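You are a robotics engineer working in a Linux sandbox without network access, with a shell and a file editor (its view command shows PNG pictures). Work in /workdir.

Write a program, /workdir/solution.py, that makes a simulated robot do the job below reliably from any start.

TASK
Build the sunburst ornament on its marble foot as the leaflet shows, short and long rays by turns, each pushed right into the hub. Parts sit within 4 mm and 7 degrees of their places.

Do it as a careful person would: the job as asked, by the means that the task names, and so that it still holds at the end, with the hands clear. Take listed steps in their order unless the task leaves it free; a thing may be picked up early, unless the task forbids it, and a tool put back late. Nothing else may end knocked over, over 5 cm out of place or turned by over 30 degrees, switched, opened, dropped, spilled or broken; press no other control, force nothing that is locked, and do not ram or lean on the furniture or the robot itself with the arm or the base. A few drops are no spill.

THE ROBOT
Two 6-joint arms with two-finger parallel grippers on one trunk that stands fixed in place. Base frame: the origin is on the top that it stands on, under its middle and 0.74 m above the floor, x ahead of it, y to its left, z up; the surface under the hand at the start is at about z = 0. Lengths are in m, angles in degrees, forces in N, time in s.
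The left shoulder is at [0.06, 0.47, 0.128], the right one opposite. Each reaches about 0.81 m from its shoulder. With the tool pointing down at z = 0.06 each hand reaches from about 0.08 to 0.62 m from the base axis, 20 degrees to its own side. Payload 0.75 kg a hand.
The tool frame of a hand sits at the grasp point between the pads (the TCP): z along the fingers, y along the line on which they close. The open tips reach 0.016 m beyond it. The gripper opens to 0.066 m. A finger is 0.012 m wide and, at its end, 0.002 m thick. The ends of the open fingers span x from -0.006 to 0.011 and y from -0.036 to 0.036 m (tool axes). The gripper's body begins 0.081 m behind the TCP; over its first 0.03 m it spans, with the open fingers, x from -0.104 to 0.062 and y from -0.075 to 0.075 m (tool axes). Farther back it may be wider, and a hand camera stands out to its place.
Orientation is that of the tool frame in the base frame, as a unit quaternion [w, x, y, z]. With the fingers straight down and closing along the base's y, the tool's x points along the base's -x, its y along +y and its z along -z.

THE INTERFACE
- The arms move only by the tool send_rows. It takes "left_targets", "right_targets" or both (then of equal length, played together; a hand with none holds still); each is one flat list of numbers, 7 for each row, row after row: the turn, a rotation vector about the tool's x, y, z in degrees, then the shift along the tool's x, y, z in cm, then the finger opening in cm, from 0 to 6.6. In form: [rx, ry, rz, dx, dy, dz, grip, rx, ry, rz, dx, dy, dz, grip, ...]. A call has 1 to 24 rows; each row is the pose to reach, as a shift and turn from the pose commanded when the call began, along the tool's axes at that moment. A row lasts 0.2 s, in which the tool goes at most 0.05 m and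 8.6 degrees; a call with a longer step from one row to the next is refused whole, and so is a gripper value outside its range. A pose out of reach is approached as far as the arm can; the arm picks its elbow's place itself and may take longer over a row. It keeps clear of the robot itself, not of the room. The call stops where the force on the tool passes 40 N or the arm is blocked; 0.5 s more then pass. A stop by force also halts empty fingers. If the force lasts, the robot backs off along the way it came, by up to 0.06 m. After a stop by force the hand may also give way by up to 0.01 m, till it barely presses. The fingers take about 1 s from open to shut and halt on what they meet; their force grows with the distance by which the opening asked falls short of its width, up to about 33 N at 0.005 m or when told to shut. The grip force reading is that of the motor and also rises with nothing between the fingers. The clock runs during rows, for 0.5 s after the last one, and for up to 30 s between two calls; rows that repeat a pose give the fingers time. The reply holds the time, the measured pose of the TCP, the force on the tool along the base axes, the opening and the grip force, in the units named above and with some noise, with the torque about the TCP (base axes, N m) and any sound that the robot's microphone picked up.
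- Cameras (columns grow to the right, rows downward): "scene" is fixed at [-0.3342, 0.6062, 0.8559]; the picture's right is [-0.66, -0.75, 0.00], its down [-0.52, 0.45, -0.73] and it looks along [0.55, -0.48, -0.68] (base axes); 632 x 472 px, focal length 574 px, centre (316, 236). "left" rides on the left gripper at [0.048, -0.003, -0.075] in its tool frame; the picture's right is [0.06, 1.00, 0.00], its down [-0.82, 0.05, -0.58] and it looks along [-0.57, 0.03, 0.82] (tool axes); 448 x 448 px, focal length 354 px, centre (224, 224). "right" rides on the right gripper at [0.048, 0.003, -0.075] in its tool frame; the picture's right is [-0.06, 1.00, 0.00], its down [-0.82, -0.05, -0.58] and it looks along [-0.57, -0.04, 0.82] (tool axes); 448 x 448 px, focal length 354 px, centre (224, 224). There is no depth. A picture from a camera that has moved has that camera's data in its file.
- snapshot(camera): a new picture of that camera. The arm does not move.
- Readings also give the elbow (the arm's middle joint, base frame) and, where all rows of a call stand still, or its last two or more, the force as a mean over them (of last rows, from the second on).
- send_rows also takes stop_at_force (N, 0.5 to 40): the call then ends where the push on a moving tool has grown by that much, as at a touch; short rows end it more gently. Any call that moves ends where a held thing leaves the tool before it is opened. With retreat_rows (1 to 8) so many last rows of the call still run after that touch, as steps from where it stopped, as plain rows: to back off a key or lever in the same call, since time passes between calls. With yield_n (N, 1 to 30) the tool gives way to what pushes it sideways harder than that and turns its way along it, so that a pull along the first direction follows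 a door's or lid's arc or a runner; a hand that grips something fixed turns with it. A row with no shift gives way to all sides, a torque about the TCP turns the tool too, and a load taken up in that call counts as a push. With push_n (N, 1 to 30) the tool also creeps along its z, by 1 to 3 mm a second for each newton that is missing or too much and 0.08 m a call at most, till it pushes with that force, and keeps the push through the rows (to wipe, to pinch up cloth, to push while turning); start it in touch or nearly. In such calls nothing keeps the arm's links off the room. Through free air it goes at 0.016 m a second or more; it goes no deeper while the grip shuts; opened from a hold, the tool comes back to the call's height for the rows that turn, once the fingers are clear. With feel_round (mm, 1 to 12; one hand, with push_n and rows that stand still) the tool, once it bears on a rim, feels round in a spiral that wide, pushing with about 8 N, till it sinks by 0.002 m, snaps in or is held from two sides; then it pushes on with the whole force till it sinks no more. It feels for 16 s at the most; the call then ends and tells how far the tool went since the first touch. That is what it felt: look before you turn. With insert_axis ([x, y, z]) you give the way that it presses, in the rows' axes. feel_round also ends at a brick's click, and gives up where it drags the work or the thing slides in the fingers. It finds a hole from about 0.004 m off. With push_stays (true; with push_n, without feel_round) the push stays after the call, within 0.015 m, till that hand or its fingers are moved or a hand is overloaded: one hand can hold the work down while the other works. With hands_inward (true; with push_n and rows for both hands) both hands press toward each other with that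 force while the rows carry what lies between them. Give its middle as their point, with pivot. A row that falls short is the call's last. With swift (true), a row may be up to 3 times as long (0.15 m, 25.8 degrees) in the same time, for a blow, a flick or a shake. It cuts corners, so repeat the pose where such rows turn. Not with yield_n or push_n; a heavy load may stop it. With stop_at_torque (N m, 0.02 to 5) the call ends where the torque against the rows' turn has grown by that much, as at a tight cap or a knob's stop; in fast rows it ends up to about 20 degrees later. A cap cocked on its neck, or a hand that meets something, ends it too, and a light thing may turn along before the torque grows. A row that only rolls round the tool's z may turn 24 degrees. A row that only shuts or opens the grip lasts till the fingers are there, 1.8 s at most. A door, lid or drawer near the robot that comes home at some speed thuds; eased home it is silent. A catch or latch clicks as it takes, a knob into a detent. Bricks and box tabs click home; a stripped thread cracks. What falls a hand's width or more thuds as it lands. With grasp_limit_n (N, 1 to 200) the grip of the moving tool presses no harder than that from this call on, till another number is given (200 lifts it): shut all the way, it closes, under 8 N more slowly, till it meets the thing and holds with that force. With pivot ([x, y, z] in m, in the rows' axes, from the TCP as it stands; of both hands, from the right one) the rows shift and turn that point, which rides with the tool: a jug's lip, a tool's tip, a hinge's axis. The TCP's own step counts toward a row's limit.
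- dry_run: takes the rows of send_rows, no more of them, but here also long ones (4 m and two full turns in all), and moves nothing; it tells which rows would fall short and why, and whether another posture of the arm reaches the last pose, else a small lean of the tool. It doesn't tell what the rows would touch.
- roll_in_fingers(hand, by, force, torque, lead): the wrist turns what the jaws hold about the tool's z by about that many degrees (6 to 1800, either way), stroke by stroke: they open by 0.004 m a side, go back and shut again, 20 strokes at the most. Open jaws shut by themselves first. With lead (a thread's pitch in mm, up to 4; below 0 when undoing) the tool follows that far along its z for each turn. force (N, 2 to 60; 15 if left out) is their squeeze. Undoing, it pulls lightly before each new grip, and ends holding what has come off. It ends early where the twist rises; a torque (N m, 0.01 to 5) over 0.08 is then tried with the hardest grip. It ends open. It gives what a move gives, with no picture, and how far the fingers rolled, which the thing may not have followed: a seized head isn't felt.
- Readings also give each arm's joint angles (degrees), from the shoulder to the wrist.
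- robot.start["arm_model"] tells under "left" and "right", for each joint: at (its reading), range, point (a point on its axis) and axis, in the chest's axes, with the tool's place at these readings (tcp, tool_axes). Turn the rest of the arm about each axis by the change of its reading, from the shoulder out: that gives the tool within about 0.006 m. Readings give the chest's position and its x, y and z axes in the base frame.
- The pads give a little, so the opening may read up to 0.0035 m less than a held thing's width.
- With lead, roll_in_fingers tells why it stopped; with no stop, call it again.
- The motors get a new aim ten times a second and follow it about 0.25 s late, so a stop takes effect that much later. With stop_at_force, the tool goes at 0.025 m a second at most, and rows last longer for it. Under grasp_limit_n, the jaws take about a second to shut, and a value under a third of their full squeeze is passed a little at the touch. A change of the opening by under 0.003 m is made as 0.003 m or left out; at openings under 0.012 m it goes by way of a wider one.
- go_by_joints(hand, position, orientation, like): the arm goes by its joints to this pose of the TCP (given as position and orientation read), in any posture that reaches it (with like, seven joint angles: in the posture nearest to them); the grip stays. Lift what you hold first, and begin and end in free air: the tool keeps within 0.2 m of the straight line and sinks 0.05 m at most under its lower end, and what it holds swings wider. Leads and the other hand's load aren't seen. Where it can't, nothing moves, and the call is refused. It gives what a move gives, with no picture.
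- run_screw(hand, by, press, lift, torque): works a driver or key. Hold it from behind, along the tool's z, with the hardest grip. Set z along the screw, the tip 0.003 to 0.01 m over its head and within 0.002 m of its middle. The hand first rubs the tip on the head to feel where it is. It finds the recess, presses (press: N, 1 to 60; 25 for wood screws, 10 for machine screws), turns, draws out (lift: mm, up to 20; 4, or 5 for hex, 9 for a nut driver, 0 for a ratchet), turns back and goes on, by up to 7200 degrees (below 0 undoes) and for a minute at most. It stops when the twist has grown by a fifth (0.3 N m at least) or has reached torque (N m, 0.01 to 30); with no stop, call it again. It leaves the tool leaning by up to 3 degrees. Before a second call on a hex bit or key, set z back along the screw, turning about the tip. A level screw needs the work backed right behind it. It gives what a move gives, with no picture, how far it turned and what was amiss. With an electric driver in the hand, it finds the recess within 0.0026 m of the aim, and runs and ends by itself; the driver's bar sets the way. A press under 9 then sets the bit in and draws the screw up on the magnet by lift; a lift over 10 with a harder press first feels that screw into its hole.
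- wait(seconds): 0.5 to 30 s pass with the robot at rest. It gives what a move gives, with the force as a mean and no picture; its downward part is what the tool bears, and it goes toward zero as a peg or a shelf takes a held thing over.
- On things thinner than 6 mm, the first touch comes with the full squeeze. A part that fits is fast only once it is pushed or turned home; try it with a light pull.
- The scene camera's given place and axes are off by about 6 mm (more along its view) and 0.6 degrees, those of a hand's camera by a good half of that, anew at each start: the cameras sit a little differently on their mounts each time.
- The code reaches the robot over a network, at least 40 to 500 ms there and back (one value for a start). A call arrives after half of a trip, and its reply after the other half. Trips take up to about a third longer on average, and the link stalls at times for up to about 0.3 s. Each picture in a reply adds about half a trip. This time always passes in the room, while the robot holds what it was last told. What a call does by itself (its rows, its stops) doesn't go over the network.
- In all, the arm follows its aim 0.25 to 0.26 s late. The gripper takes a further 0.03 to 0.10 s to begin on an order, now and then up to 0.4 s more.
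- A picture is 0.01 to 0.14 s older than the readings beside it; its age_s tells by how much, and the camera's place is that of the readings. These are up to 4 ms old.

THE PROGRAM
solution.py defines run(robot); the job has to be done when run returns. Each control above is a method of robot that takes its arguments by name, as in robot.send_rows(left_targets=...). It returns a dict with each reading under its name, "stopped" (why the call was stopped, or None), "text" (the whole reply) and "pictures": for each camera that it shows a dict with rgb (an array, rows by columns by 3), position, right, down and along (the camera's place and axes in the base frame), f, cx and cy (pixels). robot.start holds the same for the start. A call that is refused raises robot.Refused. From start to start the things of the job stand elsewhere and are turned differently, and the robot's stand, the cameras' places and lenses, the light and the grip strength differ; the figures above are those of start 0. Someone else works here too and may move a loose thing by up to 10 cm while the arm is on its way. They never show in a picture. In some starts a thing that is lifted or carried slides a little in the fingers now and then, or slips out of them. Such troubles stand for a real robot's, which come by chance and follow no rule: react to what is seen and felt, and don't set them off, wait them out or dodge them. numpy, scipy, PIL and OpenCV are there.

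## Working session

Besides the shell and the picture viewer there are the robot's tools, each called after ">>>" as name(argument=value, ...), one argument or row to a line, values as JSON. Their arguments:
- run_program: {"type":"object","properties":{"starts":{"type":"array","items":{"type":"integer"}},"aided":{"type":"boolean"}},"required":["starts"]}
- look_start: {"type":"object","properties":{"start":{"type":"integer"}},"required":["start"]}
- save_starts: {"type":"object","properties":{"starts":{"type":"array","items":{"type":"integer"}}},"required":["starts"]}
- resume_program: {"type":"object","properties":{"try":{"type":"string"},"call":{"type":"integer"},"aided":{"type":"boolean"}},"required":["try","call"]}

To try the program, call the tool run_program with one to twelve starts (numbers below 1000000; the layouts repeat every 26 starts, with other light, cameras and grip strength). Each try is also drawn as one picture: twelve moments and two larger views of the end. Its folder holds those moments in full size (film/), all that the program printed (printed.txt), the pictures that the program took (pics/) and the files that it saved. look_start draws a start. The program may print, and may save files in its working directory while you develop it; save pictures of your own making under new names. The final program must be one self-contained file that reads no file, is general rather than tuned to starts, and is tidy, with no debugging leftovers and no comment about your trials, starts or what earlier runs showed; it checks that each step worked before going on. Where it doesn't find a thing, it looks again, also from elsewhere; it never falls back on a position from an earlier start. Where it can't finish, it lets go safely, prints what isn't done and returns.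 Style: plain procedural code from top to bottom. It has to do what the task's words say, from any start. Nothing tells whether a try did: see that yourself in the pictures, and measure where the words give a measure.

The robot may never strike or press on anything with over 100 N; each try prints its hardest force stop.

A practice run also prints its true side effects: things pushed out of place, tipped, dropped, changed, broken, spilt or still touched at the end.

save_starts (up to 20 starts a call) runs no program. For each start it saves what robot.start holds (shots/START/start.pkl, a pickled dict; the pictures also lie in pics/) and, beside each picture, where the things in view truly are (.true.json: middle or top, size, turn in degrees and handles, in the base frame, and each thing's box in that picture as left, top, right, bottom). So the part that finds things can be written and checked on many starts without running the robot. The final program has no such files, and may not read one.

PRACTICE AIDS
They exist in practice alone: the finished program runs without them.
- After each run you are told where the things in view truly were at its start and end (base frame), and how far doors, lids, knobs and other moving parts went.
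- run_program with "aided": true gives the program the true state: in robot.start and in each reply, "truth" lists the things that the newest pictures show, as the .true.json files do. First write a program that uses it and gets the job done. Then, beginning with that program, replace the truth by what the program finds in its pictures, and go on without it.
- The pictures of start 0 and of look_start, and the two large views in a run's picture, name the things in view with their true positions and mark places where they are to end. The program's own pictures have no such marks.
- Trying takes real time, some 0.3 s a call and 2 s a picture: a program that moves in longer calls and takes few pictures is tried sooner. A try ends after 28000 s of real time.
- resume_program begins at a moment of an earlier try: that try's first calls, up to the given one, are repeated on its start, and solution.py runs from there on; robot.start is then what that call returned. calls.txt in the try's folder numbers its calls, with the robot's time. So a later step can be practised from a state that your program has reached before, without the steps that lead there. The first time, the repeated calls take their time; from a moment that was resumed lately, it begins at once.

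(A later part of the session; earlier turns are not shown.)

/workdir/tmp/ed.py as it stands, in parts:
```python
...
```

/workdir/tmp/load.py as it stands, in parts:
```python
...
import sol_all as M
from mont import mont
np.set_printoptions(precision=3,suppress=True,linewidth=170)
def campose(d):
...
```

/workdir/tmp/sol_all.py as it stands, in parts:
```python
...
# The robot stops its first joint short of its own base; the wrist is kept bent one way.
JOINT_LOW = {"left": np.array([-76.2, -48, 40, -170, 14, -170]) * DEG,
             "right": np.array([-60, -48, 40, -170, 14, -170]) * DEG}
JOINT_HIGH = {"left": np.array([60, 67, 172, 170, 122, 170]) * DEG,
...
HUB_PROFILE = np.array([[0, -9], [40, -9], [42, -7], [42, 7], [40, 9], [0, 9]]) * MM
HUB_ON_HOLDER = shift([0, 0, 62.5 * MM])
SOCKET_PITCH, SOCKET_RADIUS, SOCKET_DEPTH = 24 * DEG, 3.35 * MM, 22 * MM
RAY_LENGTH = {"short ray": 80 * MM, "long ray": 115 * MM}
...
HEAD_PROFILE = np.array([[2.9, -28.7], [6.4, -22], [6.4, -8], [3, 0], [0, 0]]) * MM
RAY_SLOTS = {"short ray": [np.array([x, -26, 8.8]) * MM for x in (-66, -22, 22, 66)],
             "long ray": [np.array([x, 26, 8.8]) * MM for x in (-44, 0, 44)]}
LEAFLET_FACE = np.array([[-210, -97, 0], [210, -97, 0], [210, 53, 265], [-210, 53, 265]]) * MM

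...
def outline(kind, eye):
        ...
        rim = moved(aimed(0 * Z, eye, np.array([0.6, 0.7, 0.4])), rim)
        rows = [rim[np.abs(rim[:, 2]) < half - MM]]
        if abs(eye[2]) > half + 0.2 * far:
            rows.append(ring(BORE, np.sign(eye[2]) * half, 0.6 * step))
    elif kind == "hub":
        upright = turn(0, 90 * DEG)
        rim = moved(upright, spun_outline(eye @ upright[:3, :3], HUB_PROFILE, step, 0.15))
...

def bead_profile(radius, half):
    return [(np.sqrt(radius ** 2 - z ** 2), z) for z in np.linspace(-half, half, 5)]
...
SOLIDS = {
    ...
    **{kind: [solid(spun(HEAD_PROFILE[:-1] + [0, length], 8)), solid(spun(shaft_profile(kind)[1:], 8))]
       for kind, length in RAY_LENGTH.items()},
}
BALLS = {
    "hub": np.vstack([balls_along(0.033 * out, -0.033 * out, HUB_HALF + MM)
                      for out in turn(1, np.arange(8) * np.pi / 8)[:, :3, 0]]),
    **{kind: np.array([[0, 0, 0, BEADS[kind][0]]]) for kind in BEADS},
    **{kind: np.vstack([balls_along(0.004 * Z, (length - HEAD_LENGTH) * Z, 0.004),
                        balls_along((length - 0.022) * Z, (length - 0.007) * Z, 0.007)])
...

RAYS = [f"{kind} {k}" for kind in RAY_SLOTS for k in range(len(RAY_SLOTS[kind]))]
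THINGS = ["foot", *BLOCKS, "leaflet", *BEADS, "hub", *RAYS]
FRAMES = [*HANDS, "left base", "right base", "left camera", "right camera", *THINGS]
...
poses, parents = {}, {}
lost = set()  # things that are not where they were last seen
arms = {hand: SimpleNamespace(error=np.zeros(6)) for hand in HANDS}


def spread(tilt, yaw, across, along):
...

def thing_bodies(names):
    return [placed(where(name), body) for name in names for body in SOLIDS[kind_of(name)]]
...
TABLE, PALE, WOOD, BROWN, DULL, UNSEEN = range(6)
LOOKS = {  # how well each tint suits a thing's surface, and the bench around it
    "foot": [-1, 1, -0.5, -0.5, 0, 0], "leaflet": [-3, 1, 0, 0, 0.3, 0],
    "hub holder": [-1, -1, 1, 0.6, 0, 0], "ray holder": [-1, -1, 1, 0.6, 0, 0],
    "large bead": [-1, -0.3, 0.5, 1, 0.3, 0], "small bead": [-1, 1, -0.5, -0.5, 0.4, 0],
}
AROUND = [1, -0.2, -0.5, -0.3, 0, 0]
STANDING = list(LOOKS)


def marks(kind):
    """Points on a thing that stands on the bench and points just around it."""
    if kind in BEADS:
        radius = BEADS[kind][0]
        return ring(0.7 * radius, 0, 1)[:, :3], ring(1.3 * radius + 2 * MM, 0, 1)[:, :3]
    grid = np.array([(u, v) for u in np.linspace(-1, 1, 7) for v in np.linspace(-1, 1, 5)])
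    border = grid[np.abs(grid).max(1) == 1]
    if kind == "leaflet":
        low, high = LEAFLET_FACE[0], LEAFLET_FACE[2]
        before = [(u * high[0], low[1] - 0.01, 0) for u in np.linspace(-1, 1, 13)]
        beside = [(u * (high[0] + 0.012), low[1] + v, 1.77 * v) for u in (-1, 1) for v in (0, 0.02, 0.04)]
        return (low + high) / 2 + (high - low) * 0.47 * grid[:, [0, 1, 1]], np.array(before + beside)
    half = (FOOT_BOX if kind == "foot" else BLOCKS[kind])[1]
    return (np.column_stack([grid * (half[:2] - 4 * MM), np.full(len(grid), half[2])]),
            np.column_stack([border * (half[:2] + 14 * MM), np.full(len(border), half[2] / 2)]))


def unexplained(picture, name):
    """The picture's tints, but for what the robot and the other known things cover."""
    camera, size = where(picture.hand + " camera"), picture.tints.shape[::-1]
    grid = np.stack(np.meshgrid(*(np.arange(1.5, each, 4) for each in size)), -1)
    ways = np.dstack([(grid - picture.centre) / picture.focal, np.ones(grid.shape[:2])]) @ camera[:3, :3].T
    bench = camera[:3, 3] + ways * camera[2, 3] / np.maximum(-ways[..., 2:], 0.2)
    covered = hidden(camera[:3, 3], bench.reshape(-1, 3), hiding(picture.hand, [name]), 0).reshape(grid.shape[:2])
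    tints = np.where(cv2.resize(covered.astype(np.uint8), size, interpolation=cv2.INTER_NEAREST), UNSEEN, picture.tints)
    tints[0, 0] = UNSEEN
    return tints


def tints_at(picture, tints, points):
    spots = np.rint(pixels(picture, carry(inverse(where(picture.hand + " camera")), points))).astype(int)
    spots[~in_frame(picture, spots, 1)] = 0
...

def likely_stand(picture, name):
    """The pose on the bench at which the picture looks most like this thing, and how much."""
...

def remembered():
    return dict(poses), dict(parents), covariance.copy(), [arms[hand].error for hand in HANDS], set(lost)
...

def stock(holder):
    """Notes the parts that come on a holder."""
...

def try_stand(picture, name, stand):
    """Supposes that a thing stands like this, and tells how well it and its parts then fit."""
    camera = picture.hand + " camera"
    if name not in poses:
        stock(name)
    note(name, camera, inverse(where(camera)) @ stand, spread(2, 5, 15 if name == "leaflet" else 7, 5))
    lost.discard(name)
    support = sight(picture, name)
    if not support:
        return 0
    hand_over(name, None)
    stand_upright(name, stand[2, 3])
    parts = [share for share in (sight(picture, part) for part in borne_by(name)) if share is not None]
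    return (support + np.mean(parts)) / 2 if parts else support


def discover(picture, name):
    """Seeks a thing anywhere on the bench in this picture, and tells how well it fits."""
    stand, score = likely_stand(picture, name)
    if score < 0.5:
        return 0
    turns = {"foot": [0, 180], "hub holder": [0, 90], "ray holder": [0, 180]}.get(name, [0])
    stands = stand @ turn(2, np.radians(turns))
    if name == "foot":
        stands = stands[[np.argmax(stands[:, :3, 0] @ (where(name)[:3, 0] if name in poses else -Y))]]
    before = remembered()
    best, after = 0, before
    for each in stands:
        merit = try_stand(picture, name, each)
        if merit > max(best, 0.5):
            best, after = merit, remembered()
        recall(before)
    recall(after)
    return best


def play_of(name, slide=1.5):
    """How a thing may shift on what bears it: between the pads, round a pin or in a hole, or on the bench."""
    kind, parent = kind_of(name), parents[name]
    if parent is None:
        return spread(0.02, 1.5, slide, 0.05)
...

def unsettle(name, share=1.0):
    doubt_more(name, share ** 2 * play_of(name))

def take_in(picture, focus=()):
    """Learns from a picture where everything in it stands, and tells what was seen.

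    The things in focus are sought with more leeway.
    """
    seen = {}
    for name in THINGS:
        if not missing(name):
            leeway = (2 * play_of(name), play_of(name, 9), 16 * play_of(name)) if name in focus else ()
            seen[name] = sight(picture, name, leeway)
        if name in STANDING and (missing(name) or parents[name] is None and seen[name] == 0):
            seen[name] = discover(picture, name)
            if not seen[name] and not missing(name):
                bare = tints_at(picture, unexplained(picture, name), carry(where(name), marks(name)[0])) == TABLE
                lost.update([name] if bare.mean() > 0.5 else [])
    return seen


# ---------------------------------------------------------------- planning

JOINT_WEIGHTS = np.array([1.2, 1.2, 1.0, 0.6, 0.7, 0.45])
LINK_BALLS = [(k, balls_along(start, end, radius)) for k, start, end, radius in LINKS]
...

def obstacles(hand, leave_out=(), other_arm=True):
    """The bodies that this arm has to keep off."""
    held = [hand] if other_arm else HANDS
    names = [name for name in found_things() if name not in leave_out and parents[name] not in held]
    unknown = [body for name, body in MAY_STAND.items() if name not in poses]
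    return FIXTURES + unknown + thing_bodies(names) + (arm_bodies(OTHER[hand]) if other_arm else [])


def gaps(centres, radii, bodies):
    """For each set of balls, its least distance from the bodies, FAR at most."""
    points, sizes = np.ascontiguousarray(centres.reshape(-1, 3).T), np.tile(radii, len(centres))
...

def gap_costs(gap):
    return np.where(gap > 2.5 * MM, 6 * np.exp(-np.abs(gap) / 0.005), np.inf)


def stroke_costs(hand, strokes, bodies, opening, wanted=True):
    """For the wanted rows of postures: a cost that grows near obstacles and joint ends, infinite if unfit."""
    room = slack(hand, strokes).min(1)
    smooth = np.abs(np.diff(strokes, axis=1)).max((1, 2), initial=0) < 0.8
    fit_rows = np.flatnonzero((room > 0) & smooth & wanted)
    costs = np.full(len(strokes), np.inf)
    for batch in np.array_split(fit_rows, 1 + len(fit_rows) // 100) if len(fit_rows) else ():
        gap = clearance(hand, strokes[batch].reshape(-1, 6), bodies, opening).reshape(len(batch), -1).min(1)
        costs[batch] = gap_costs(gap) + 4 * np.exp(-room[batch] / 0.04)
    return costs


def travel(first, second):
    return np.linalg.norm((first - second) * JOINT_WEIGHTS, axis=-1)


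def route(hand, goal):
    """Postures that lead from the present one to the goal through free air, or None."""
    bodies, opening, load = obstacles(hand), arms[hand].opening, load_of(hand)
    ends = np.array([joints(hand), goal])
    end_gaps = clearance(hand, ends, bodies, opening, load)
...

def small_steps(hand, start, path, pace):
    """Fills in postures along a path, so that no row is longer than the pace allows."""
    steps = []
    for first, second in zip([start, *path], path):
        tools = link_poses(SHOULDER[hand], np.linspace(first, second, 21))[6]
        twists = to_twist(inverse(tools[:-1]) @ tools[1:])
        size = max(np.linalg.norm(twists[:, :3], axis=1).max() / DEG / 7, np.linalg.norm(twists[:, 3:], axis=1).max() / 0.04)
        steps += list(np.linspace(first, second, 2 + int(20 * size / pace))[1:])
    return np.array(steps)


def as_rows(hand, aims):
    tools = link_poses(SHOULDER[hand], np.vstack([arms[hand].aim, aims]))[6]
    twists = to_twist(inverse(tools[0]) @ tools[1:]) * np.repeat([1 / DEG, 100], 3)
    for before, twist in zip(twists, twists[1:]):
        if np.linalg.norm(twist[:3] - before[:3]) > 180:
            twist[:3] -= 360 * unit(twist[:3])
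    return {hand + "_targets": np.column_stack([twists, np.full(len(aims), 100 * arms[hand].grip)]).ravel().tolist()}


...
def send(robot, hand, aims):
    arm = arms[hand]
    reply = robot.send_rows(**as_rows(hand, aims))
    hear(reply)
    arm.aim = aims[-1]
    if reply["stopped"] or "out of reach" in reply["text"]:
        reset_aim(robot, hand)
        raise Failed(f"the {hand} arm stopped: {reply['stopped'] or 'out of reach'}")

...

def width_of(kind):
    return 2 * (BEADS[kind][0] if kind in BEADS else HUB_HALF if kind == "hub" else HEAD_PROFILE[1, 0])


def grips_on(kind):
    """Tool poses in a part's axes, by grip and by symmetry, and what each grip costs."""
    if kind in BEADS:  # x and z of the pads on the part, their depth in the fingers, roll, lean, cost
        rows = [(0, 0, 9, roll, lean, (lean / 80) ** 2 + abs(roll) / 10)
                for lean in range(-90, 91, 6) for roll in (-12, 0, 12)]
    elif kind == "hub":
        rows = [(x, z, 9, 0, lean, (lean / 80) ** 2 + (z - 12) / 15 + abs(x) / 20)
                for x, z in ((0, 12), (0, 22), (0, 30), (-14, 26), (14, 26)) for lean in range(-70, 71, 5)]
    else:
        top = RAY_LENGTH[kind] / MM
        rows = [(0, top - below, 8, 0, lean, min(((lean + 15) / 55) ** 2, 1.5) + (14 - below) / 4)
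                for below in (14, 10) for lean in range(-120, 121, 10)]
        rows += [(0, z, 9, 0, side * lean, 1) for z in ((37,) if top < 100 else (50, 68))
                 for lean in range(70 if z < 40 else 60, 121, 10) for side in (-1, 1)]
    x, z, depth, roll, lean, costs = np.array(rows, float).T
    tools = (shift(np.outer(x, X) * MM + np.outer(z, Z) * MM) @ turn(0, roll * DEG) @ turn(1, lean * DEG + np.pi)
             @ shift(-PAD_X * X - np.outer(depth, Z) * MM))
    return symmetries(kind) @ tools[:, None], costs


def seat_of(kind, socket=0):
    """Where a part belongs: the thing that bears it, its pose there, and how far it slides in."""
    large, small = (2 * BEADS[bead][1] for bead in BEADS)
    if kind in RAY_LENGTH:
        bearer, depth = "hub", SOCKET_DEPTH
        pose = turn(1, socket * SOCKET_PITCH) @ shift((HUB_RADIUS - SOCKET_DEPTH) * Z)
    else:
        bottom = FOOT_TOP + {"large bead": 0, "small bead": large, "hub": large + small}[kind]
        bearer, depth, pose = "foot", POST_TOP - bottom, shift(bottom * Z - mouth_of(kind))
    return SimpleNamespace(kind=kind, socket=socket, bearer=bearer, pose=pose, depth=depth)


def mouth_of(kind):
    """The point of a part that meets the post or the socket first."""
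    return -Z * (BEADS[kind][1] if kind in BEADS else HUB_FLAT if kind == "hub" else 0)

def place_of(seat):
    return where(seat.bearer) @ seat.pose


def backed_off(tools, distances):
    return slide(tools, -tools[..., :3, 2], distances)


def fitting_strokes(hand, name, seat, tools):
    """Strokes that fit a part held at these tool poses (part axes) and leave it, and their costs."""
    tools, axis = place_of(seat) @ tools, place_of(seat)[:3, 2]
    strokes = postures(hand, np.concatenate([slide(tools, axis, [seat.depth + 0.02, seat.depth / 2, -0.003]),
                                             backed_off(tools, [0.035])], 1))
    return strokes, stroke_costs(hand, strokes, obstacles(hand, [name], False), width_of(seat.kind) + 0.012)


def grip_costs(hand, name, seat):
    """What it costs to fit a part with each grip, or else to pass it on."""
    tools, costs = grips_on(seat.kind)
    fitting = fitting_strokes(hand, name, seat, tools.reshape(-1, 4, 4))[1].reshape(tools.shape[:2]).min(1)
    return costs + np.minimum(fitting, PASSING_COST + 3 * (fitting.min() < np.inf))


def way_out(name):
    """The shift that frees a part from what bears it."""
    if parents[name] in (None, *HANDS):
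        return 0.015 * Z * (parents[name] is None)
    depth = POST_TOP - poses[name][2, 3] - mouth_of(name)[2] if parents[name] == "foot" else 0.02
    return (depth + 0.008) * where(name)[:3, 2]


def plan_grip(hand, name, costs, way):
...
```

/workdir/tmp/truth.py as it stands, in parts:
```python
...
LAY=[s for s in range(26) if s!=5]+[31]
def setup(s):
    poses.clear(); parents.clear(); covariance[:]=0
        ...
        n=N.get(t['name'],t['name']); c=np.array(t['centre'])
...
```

View /workdir/tmp/m.png

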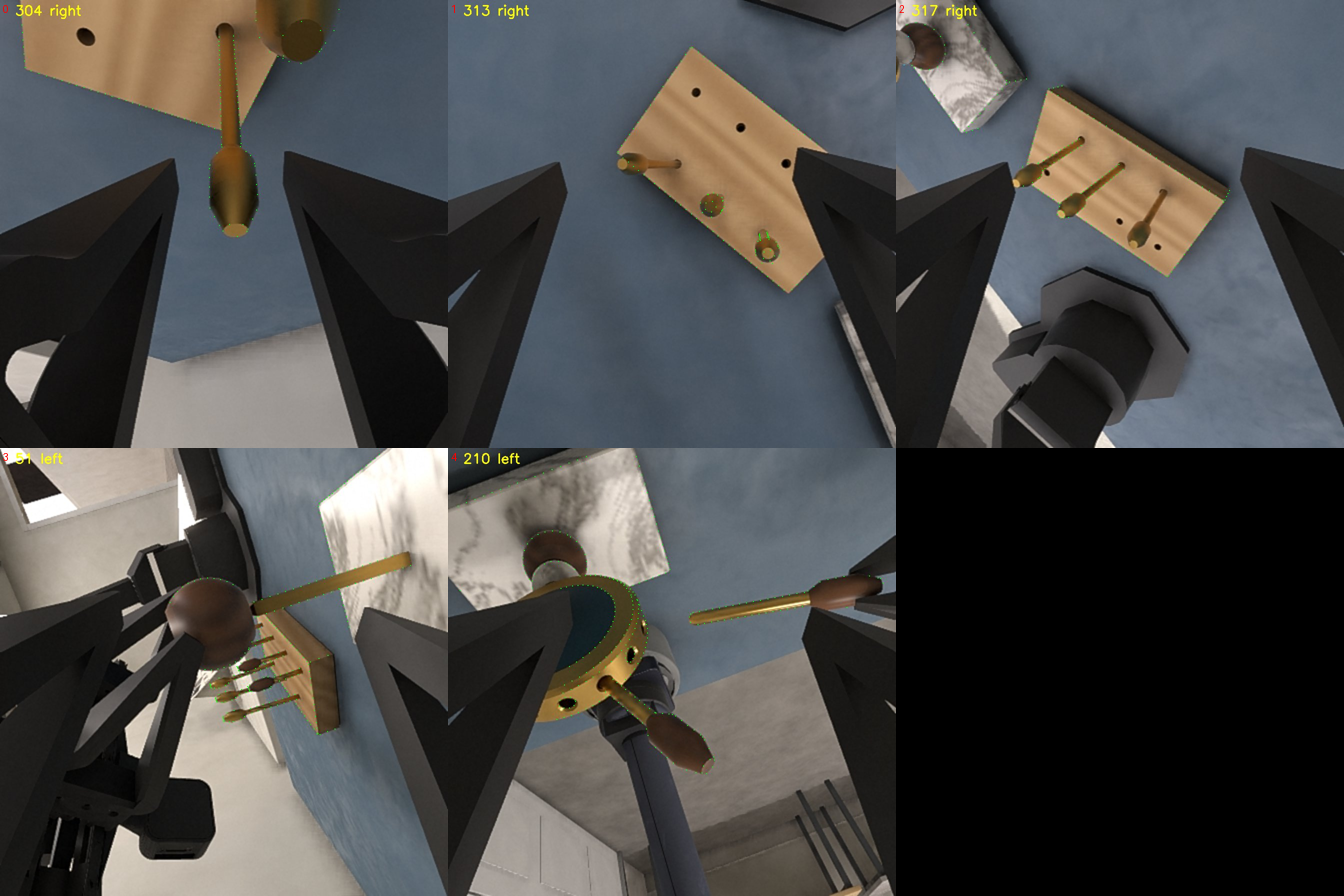

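```bash
cd /workdir/tmp && cat > e3.py <<'E'
from ed import *
# ---- shapes
sub(1,'''        rows = [rim[np.abs(rim[:, 2]) < half - MM]]
''','''        rows = [rim[np.abs(rim[:, 2]) < half - MM]]
        for side in (-1, 1):
            flat = ring(np.sqrt(radius ** 2 - half ** 2), side * half, step, 0.7)
            rows.append(flat[(flat[:, :3] @ eye > radius ** 2) != (side * eye[2] > half)])
''')
sub(1,'np.array([-76.2, -48, 40, -170, 14, -170])','np.array([-76.2, -48, 40, -170, 10, -170])')
sub(1,'np.array([-60, -48, 40, -170, 14, -170])','np.array([-60, -48, 40, -170, 10, -170])')
sub(1,'''def bead_profile(radius, half):''','''def width_of(kind):
    return 2 * (BEADS[kind][0] if kind in BEADS else HUB_HALF if kind == "hub" else HEAD_PROFILE[1, 0])


def mouth_of(kind):
    """The point of a part that meets the post or the socket first."""
    return -Z * (BEADS[kind][1] if kind in BEADS else HUB_FLAT if kind == "hub" else 0)


def seat_of(kind, socket=0):
    """Where a part belongs: the thing that bears it, its pose there, and how far it slides in."""
    large, small = (2 * BEADS[bead][1] for bead in BEADS)
    if kind in RAY_LENGTH:
        bearer, depth = "hub", SOCKET_DEPTH
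        pose = turn(1, socket * SOCKET_PITCH) @ shift((HUB_RADIUS - SOCKET_DEPTH) * Z)
    else:
        bottom = FOOT_TOP + {"large bead": 0, "small bead": large, "hub": large + small}[kind]
        bearer, depth, pose = "foot", POST_TOP - bottom, shift(bottom * Z - mouth_of(kind))
    return SimpleNamespace(kind=kind, socket=socket, bearer=bearer, pose=pose, depth=depth)


def slot_of(kind, pose):
    """Where a part stands on its holder, in the same form."""
    bearer, depth = ("hub holder", 16 * MM) if kind == "hub" else ("ray holder", 20 * MM)
    return SimpleNamespace(kind=kind, bearer=bearer, pose=pose, depth=depth)


# The leaflet's steps, in order. Sockets count from the hub's top.
SEATS = [seat_of("large bead"), seat_of("small bead"), seat_of("hub"),
         *(seat_of("short ray", socket) for socket in (1, -1, 3, -3)),
         *(seat_of("long ray", socket) for socket in (2, -2, 0))]
SLOTS = {"hub": slot_of("hub", shift(62.5 * MM * Z)),
         **{f"{kind} {k}": slot_of(kind, shift(np.array([x, y, 8.8]) * MM))
            for kind, xs, y in (("short ray", (-66, -22, 22, 66), -26), ("long ray", (-44, 0, 44), 26))
            for k, x in enumerate(xs)}}


def bead_profile(radius, half):''')
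sub(1,'HUB_ON_HOLDER = shift([0, 0, 62.5 * MM])\n','')
cut(1,'RAY_SLOTS = {','LEAFLET_FACE =','')
sub(1,'''       for kind, length in RAY_LENGTH.items()},
}


# ---------------------------------------------------------------- the robot's shape''','''       for kind, length in RAY_LENGTH.items()},
    **{kind: np.vstack([balls_along(*corners(*box)[[a, b]] * [1, 1, 0] + 0.016 * Z, 0.008)
                        for a, b in ((0, 2), (2, 6), (6, 4), (4, 0))]) for kind, box in BLOCKS.items()},
}


# ---------------------------------------------------------------- the robot's shape''')
# ---- vision
sub(2,'''RAYS = [f"{kind} {k}" for kind in RAY_SLOTS for k in range(len(RAY_SLOTS[kind]))]
THINGS = ["foot", *BLOCKS, "leaflet", *BEADS, "hub", *RAYS]''','''STANDING = ["foot", *BLOCKS, "leaflet", *BEADS]
THINGS = [*STANDING, *SLOTS]''')
sub(2,'''def thing_bodies(names):''','''def place_of(seat):
    return where(seat.bearer) @ seat.pose


def offset_from(seat, name):
    """How a part lies to a seat: where its mouth is (seat axes), its tilt, and the doubt across."""
    pose, rows = relative(name, seat.bearer)
    pose, mouth = inverse(seat.pose) @ pose, mouth_of(seat.kind)
    across = (pose[:3, :3] @ adjoint(shift(-mouth))[3:] @ rows)[:2]
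    doubt = np.sqrt(np.linalg.eigvalsh(across @ covariance @ across.T).max())
    return carry(pose, mouth[None])[0] - mouth, np.arccos(min(pose[2, 2], 1)), doubt


def engaged(seat, name):
    offset, tilt, _ = offset_from(seat, name)
    return np.linalg.norm(offset[:2]) < 4 * MM and -6 * MM < offset[2] < seat.depth - 3 * MM and tilt < 10 * DEG


def occupant(seat):
    """The part that has been left in a seat."""
    return next((name for name in borne_by(seat.bearer) if kind_of(name) == seat.kind
                 and np.linalg.norm(offset_from(seat, name)[0][:2]) < 6 * MM), None)


def berths(name):
    """The empty seats and slots that a part can slide into."""
    return [seat for seat in [*SEATS, *SLOTS.values()]
            if seat.kind == kind_of(name) and not missing(seat.bearer) and occupant(seat) is None]


def thing_bodies(names):''')
cut(2,'LOOKS = {','def unexplained(','''LOOKS = {  # how well each tint suits a thing's surface, and the bench around it
    "foot": [-1, 1, -0.5, -0.5, 0, 0], "leaflet": [-3, 1, 0, 0, 0.3, 0],
    "large bead": [-1, -0.3, 0.5, 1, 0.3, 0], "small bead": [-1, 1, -0.5, -0.5, 0.4, 0],
    **{kind: [-1, -1, 1, 0.6, 0, 0] for kind in BLOCKS}, **{kind: [-1, 0.6, 1, 1, 0.8, 0] for kind in RAY_LENGTH},
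}
AROUND = [1, -0.2, -0.5, -0.3, 0, 0]


def rests(kind, may_have_fallen):
    """The ways in which a thing can rest on a spot of the bench and look much the same."""
    if kind in BEADS:
        radius, half = BEADS[kind]
        tipped = [shift(radius * Z) @ turn(2, yaw * DEG) @ turn(1, tilt * DEG)
                  for tilt, most in ((62, 360), (90, 180)) for yaw in range(0, most, 30)]
        return np.array([shift(half * Z), *tipped * may_have_fallen])
    if kind in RAY_LENGTH:
        slope = (HEAD_PROFILE[1, 0] - RAY_RADIUS) / (RAY_LENGTH[kind] + HEAD_PROFILE[1, 1])
        return turn(2, [0, np.pi]) @ shift([-RAY_LENGTH[kind] / 2, 0, RAY_RADIUS]) @ turn(1, np.pi / 2 - slope)
    return turn(2, np.radians({"hub holder": [0, 90], "leaflet": [0]}.get(kind, [0, 180])))


def marks(kind):
    """Points on a thing that rests on the bench and points just around it."""
    if kind in BEADS:
        radius = BEADS[kind][0]
        return ring(0.7 * radius, 0, 1)[:, :3], ring(1.3 * radius + 2 * MM, 0, 1)[:, :3]
    if kind in RAY_LENGTH:
        spine = np.outer(np.linspace(0.004, RAY_LENGTH[kind] - 0.004, 9), Z)
        return spine, np.vstack([spine[::2] + 0.012 * Y, spine[::2] - 0.012 * Y])
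    grid = np.array([(u, v) for u in np.linspace(-1, 1, 7) for v in np.linspace(-1, 1, 5)])
    border = grid[np.abs(grid).max(1) == 1]
    if kind == "leaflet":
        low, high = LEAFLET_FACE[0], LEAFLET_FACE[2]
        before = [(u * high[0], low[1] - 0.01, 0) for u in np.linspace(-1, 1, 13)]
        beside = [(u * (high[0] + 0.012), low[1] + v, 1.77 * v) for u in (-1, 1) for v in (0, 0.02, 0.04)]
        return (low + high) / 2 + (high - low) * 0.47 * grid[:, [0, 1, 1]], np.array(before + beside)
    half = (FOOT_BOX if kind == "foot" else BLOCKS[kind])[1]
    return (np.column_stack([grid * (half[:2] - 4 * MM), np.full(len(grid), half[2])]),
            np.column_stack([border * (half[:2] + 14 * MM), np.full(len(border), half[2] / 2)]))


''')
cut(2,'def likely_stand(','def remembered(','''def likely_spot(picture, name):
    """The place and turn on the bench at which the picture looks most like this thing, and how much."""
    kind, tints = kind_of(name), unexplained(picture, name)
    step, rest = 0.005 if kind in BEADS else 0.004 if kind in RAY_LENGTH else 0.016, rests(kind, False)[0]
    xs, yaws = np.arange(-0.14, 0.55, step), np.arange(-170, 0, 180 if kind in BEADS else 12) * DEG
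    if kind == "leaflet":
        xs, yaws = np.arange(0.24, 0.62, step), np.arange(-125, -45, 7) * DEG
    places = np.stack(np.meshgrid(xs, np.arange(-0.6, 0.62, step), rest[2, 3]), -1).reshape(-1, 3)
    to_camera = inverse(where(picture.hand + " camera"))
    places = places[in_frame(picture, pixels(picture, carry(to_camera, places)), -60)]
    places = places[~np.isin(tints_at(picture, tints, places), [TABLE] + [UNSEEN] * (step < 0.01))]
    if len(places) == 0:
        return np.eye(4), 0
    tries = np.array([(x, y, yaw) for x, y, _ in places for yaw in yaws])
    for scale in (0.5, 0.25, 0):
        spots = shift(tries * [1, 1, 0]) @ turn(2, tries[:, 2])
        scores = likeness(picture, tints, kind, spots @ rest)
        leaders = tries[np.argsort(-scores)[:10]]
        tries = (leaders + scale * rng.normal(size=(60, len(leaders), 3)) * [step, step, 0.2]).reshape(-1, 3)
    return spots[scores.argmax()], scores.max()


def upright(pose):
    return pose[2, 2] > 0.98


def rest_on_bench(name, stand):
    """Learns that a thing is as high and as level as this pose."""
    pose = where(name)
    rows = np.kron(np.eye(2), pose[:3, :3]) @ leverage(name)
    misfit = [*np.cross(pose[:3, :3] @ stand[2, :3], Z)[:2], stand[2, 3] - pose[2, 3]]
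    tilt, height = (0.001, 1e-4) if upright(stand) else (0.5 if name in BEADS else 0.02, MM)
    learn(rows[[0, 1, 5]], np.array(misfit), np.diag([tilt, tilt, height]) ** 2)


''')
cut(2,'def stock(holder):','def unsettle(','''def try_stand(picture, name, stand):
    """Supposes that a thing rests like this on the bench, and tells how well it and its parts then fit."""
    camera = picture.hand + " camera"
    for part, slot in SLOTS.items():
        if slot.bearer == name and name not in poses:
            note(part, name, slot.pose, spread(1.5, 1.5, 0.6, 0.3))
    doubt = spread(2, 5, 15 if name == "leaflet" else 7, 5) if upright(stand) else spread(9, 1, 4, 6)
    note(name, camera, inverse(where(camera)) @ stand, doubt)
    support = sight(picture, name)
    if not support:
        return 0
    hand_over(name, None)
    rest_on_bench(name, stand)
    parts = [share for share in (sight(picture, part) for part in borne_by(name)) if share is not None]
    return (support + np.mean(parts)) / 2 if parts else support - 0.04 * (not upright(stand))


def try_berth(picture, name, seat):
    """Supposes that a part has slid into a seat or slot, and tells how well it then fits."""
    note(name, seat.bearer, seat.pose, 0)
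    unsettle(name)
    return sight(picture, name, [play_of(name, 12)]) or 0


def discover(picture, name):
    """Seeks a thing anywhere in this picture, and tells how well it fits."""
    kind, trials = kind_of(name), [(try_berth, seat) for seat in berths(name) if name in poses]
    spot, score = likely_spot(picture, name) if kind in LOOKS else (None, 0)
    if score > 0.5:
        stands = spot @ rests(kind, name in poses)
        if name == "foot":
            stands = stands[[np.argmax(stands[:, :3, 0] @ (where(name)[:3, 0] if name in poses else -Y))]]
        trials += [(try_stand, stand) for stand in stands]
    before = remembered()
    best, after = 0, before
    for trial, place in trials:
        lost.discard(name)
        merit = trial(picture, name, place)
        if merit > max(best, 0.4 if kind in PARTS else 0.5):
            best, after = merit, remembered()
        recall(before)
    recall(after)
    return best


def play_of(name, slide=1.5):
    """How a thing may shift on what bears it: between the pads, round a pin or in a hole, or on the bench."""
    kind, parent = kind_of(name), parents[name]
    if parent is None:
        return spread(0.02, 1.5, slide, 0.05) if upright(poses[name]) else spread(3, 1, slide, slide)
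    if parent in HANDS:
        pivot = inverse(poses[name]) @ shift(PAD)
        play = np.diag(np.array([0.7 * DEG, 3 * DEG, 0.7 * DEG, slide * MM, 0.3 * MM, slide * MM]) ** 2)
    elif kind in BEADS:
        pivot, play = np.eye(4), spread(1.5, 1, 0.5, slide / 2)
    else:
        pivot, play = shift((-0.03 if kind == "hub" else 0.01) * Z), spread(2, 1.5, 0.25, slide / 2)
    return adjoint(pivot) @ play @ adjoint(pivot).T


''')
cut(2,'def take_in(',None,'''def take_in(picture, focus=()):
    """Learns from a picture where everything in it stands, and tells which things it showed.

    The things in focus are sought with more leeway, and a bead that has fallen over in all its poses.
    """
    seen = set()
    for name in THINGS:
        share = None
        if not missing(name):
            leeway = (2 * play_of(name), play_of(name, 9), 16 * play_of(name)) if name in focus else ()
            share = sight(picture, name, leeway)
        loose = name in STANDING and parents.get(name) is None
        if name in lost or loose and (name not in poses or share == 0 or name in focus and name in fallen):
            share = discover(picture, name) or share
        if share:
            seen.add(name)
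        elif share == 0 and loose and not missing(name):
            bare = tints_at(picture, unexplained(picture, name), carry(where(name), marks(name)[0])) == TABLE
            lost.update([name] if bare.mean() > 0.5 else [])
    return seen
''')
sub(2,'''lost = set()  # things that are not where they were last seen
''','''lost = set()  # things that are not where they were last seen
fallen = set()  # parts that have slipped out of the fingers
origins = {}  # where holders stood before they were dragged
''')
sub(2,'''THINGS = [*STANDING, *SLOTS]''','''THINGS = [*STANDING, *SLOTS]
PARTS = [*BEADS, "hub", *RAY_LENGTH]''')
# ---- motion
cut(3,'def obstacles(','def gaps(','''def obstacles(hand, leave_out=(), other_arm=True):
    """The bodies that this arm has to keep off."""
    held = [hand] if other_arm else HANDS
    names = [name for name in found_things() if name not in leave_out and parents[name] not in held
             and not (name in lost and kind_of(name) in PARTS)]
    unknown = [body for name, body in MAY_STAND.items() if name not in poses]
    return FIXTURES + unknown + thing_bodies(names) + (arm_bodies(OTHER[hand]) if other_arm else [])


''')
cut(3,'def gap_costs(','def travel(','''def gap_costs(gap):
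    return np.where(gap > 0.8 * MM, 6 * np.exp(-np.abs(gap) / 0.005) + 8 * np.exp(-np.abs(gap) / 0.0013), np.inf)


def stroke_costs(hand, strokes, bodies, opening, costs=0.0, within=np.inf):
    """Adds to the costs of rows of postures as they near obstacles, joint ends or a straight wrist.

    Rows that are unfit, or can't come within so much of the cheapest, cost infinitely much.
    """
    room = slack(hand, strokes).min(1)
    smooth = np.abs(np.diff(strokes, axis=1)).max((1, 2), initial=0) < 0.8
    straight = np.exp((17 * DEG - strokes[..., 4].min(1)) / (7 * DEG))
    costs = np.where((room > 0) & smooth, costs + 4 * np.exp(-np.abs(room) / 0.04) + straight, np.inf)
    order, totals = np.argsort(costs)[:np.isfinite(costs).sum()], np.full(len(strokes), np.inf)
    for first in range(0, len(order), 100):
        batch = order[first:first + 100]
        if costs[batch[0]] > totals.min() + within:
            break
        gap = clearance(hand, strokes[batch].reshape(-1, 6), bodies, opening).reshape(len(batch), -1).min(1)
        totals[batch] = costs[batch] + gap_costs(gap)
    return totals


''')
cut(3,'def small_steps(','def as_rows(','''def small_steps(hand, start, path, pace):
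    """Fills in postures along a path, so that no row is longer than the pace allows.

    A stretched arm goes more slowly, for its friction then reads as a large force.
    """
    steps = []
    for first, second in zip([start, *path], path):
        between = np.linspace(first, second, 21)
        tools = link_poses(SHOULDER[hand], between)[6]
        twists = to_twist(inverse(tools[:-1]) @ tools[1:])
        sizes = np.maximum(np.linalg.norm(twists[:, :3], axis=1) / (7 * DEG), np.linalg.norm(twists[:, 3:], axis=1) / 0.04)
        sizes /= np.minimum(pace, np.maximum((between[1:, 2] / DEG - 28) / 50, 0.25))
        rows = np.append(0, np.cumsum(sizes + 1e-9))
        shares = np.interp(np.linspace(0, rows[-1], 2 + int(rows[-1]))[1:], rows, np.linspace(0, 1, 21))
        steps += list(first + np.outer(shares, second - first))
    return np.array(steps)


''')
sub(3,'''    reply = robot.send_rows(**as_rows(hand, aims))
''','''    try:
        reply = robot.send_rows(**as_rows(hand, aims))
    except robot.Refused as refusal:
        reset_aim(robot, hand)
        raise Failed(f"the {hand} arm's move was refused: {refusal}") from refusal
''')
E
python3 e3.py && cat > ../src/p4_task.py <<'E'


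# ---------------------------------------------------------------- looking over the bench

BENCH = np.array([[x, y, 0] for x in np.arange(-0.1, 0.51, 0.025) for y in np.arange(-0.55, 0.56, 0.025)])


def from_direction(way, weight):
    return lambda ways: weight * np.linalg.norm(ways - unit(np.array(way, float)), axis=1)


def look(robot, hands, focus):
    """Takes a picture with each of these hands, and tells which things any of them showed."""
    focus = [each for name in focus for each in bearers(name)]
    return {name for hand in hands for name in take_in(snapshot(robot, hand), focus)}


def survey(robot):
    """Finds the things on the bench from above, and with that the errors of both arms."""
    for hand in HANDS:
        reset_aim(robot, hand)
        with suppress(Failed):
            follow(robot, hand, way_up(hand))
    views = [("left", (0.15, 0.22, 0), (0.1, 0.1, 1), 0.42), ("left", (0.14, 0.05, 0), (0.5, 0.5, 1), 0.4),
             ("left", (0.36, 0.3, 0.05), (-0.35, -0.35, 1), 0.55), ("left", (0.08, 0.18, 0), (0.7, 0, 1), 0.4),
             ("right", (0.15, -0.22, 0), (0.1, -0.1, 1), 0.42), ("right", (0.14, 0, 0), (0.5, -0.5, 1), 0.4),
             ("right", (0.2, -0.1, 0), (-0.1, -0.7, 1), 0.35)]
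    pictures = []
    for hand, target, way, far in views:
        with suppress(Failed):
            park(robot, OTHER[hand])
            move_to_view(robot, hand, np.array([target], float), far, from_direction(way, 6), THINGS)
            pictures.append(snapshot(robot, hand))
            take_in(pictures[-1])
    # A second pass over the same pictures starts from good guesses and so fits more of them.
    stance = {hand: (arm.read, arm.opening) for hand, arm in arms.items()}
    doubt_arms()
    for name in found_things():
        doubt_afresh(name, spread(0.05, 3, 8, 0.1) if parents[name] is None else spread(1.5, 1.5, 0.6, 0.3))
    for picture in pictures:
        for hand, arm in arms.items():
            arm.read, arm.opening = picture.stance[hand]
        take_in(picture)
    for hand, arm in arms.items():
        arm.read, arm.opening = stance[hand]


def search(robot, name):
    """Looks for a thing from one place after another, first near where it was last."""
    last = where(name)[:3, 3] * [1, 1, 0] if name in poses else (0.4 * X + 0.3 * Y if name == "leaflet" else 0.15 * X)
    hope = np.exp(-np.linalg.norm(BENCH - last, axis=1) / 0.1)
    near = np.linalg.norm(BENCH[:, None] - BENCH, axis=2) < 0.08
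    for _ in range(14):
        spots = near[(near @ hope).argmax()]
        points = BENCH[spots & (hope > 0.3 * hope[spots].max())]
        hope[spots] *= 0.3
        way, far = ((-0.35, -0.35, 1), 0.55) if name == "leaflet" else (Z + 0.3 * rng.normal(size=3), 0.32)
        for hand in sorted(HANDS, key=lambda each: 0.3 * bool(load_of(each)) - SIDE[each] * points[:, 1].mean()):
            with suppress(Failed):
                park(robot, OTHER[hand])
                move_to_view(robot, hand, points, far, from_direction(way, 3))
                picture = snapshot(robot, hand)
                take_in(picture)
                hope[tints_at(picture, unexplained(picture, name), BENCH) != UNSEEN] *= 0.25
                break
        if not missing(name):
            return
    raise Failed(f"the {kind_of(name)} is nowhere to be seen")


def find(robot, name):
    """Searches for a thing, or for what bears it, if that is missing."""
    if name not in poses and name in SLOTS:
        name = SLOTS[name].bearer
    for each in reversed(bearers(name)):
        if missing(each):
            search(robot, each)


def lose(name):
    hand_over(name, None)
    lost.add(name)


def confirm(robot, name):
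    """Makes sure from nearby that a thing is where it is believed; else it, or what bears it, is lost."""
    root = bearers(name)[-1]
    for _ in range(3):
        if missing(name):
            break
        middle = carry(where(name), SOLIDS[kind_of(name)][0][1][None])
        for hand in sorted(HANDS, key=lambda each: bool(load_of(each)) - SIDE[each] * middle[0, 1]):
            with suppress(Failed):
                move_to_view(robot, hand, middle, 0.22, from_direction(Z + 0.6 * rng.normal(size=3), 2), [name])
                break
        seen = look(robot, [hand], [name])
        if name in seen:
            return
    else:
        if parents[name] not in HANDS:
            lose(name if root in seen else root)
    raise Failed(f"the {kind_of(name)} is not where it was")


# ---------------------------------------------------------------- choosing grips

PASSING_COST = 3.5  # of passing a part to the other hand
AWKWARD = 9  # a grip that costs more is worth some trouble to avoid


def symmetries(kind, step=12):
    """The turns after which a part is as good as before."""
    spins = turn(2, np.arange(0, 360, 180 if kind == "hub" else step) * DEG)
    return np.concatenate([spins, spins @ turn(0, np.pi)]) if kind in BEADS else spins


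def grips_from(kind, rows):
    """Tool poses in a part's axes, each with all its symmetries, and their costs.

    A row gives x and z of the pads on the part, how far out on the fingers that is, roll, lean and cost.
    """
    x, z, out, roll, lean, costs = np.array(rows, float).T
    tools = (shift(np.outer(x, X) * MM + np.outer(z, Z) * MM) @ turn(0, roll * DEG) @ turn(1, lean * DEG + np.pi)
             @ shift(-PAD_X * X - np.outer(out, Z) * MM))
    return SimpleNamespace(tools=(symmetries(kind) @ tools[:, None]).reshape(-1, 4, 4),
                           costs=np.repeat(costs, len(symmetries(kind))), opening=width_of(kind) + 0.016)


def grips_on(kind):
    """The grips for carrying a part; the deep ones hold best."""
    if kind in BEADS:
        return grips_from(kind, [(0, 0, out, roll, lean, cost + (lean / 80) ** 2 + abs(roll) / 10)
                                 for out, cost in ((4, 0), (9, 0.7), (12.5, 2.5))
                                 for lean in range(-90, 91, 6) for roll in (-12, 0, 12)])
    if kind == "hub":
        spots = (0, 10), (0, 22), (0, 30), (-14, 26), (14, 26), (-25, 15), (25, 15)
        return grips_from(kind, [(x, z, 9, 0, lean, (lean / 110) ** 2 + (z - 10) / 12 + abs(x) / 14)
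                                 for x, z in spots for lean in range(-90, 91, 5)])
    top = RAY_LENGTH[kind] / MM
    rows = [(0, top - below, out, 0, lean, cost + min(((lean + 15) / 55) ** 2, 1.5))
            for below, out, cost in ((16, 2, 0), (14, 8, 0.8), (10, 8, 2), (15, 12.5, 2.5))
            for lean in range(-120, 121, 10)]
    rows += [(0, z, 6, 0, side * lean, 1.5) for z in ((37,) if top < 100 else (50, 68))
             for lean in range(70 if z < 40 else 60, 121, 10) for side in (-1, 1)]
    return grips_from(kind, rows)


def backed_off(tools, distances):
    return slide(tools, -tools[..., :3, 2], distances)


def fitting_strokes(hand, name, seat, tools):
    """Strokes that fit a part held at these tool poses (part axes) and leave it, and their costs."""
    tools, axis = place_of(seat) @ tools, place_of(seat)[:3, 2]
    strokes = postures(hand, np.concatenate([slide(tools, axis, [seat.depth + 0.02, seat.depth / 2, -0.003]),
                                             backed_off(tools, [0.035])], 1))
    return strokes, stroke_costs(hand, strokes, obstacles(hand, [name], False), width_of(seat.kind) + 0.012)


def grips_for(hand, name, seat):
    """The grips on a part, with what it costs to fit it so or else to pass it on."""
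    grips, count = grips_on(seat.kind), len(symmetries(seat.kind))
    fitting = fitting_strokes(hand, name, seat, grips.tools)[1].reshape(-1, count).min(1)
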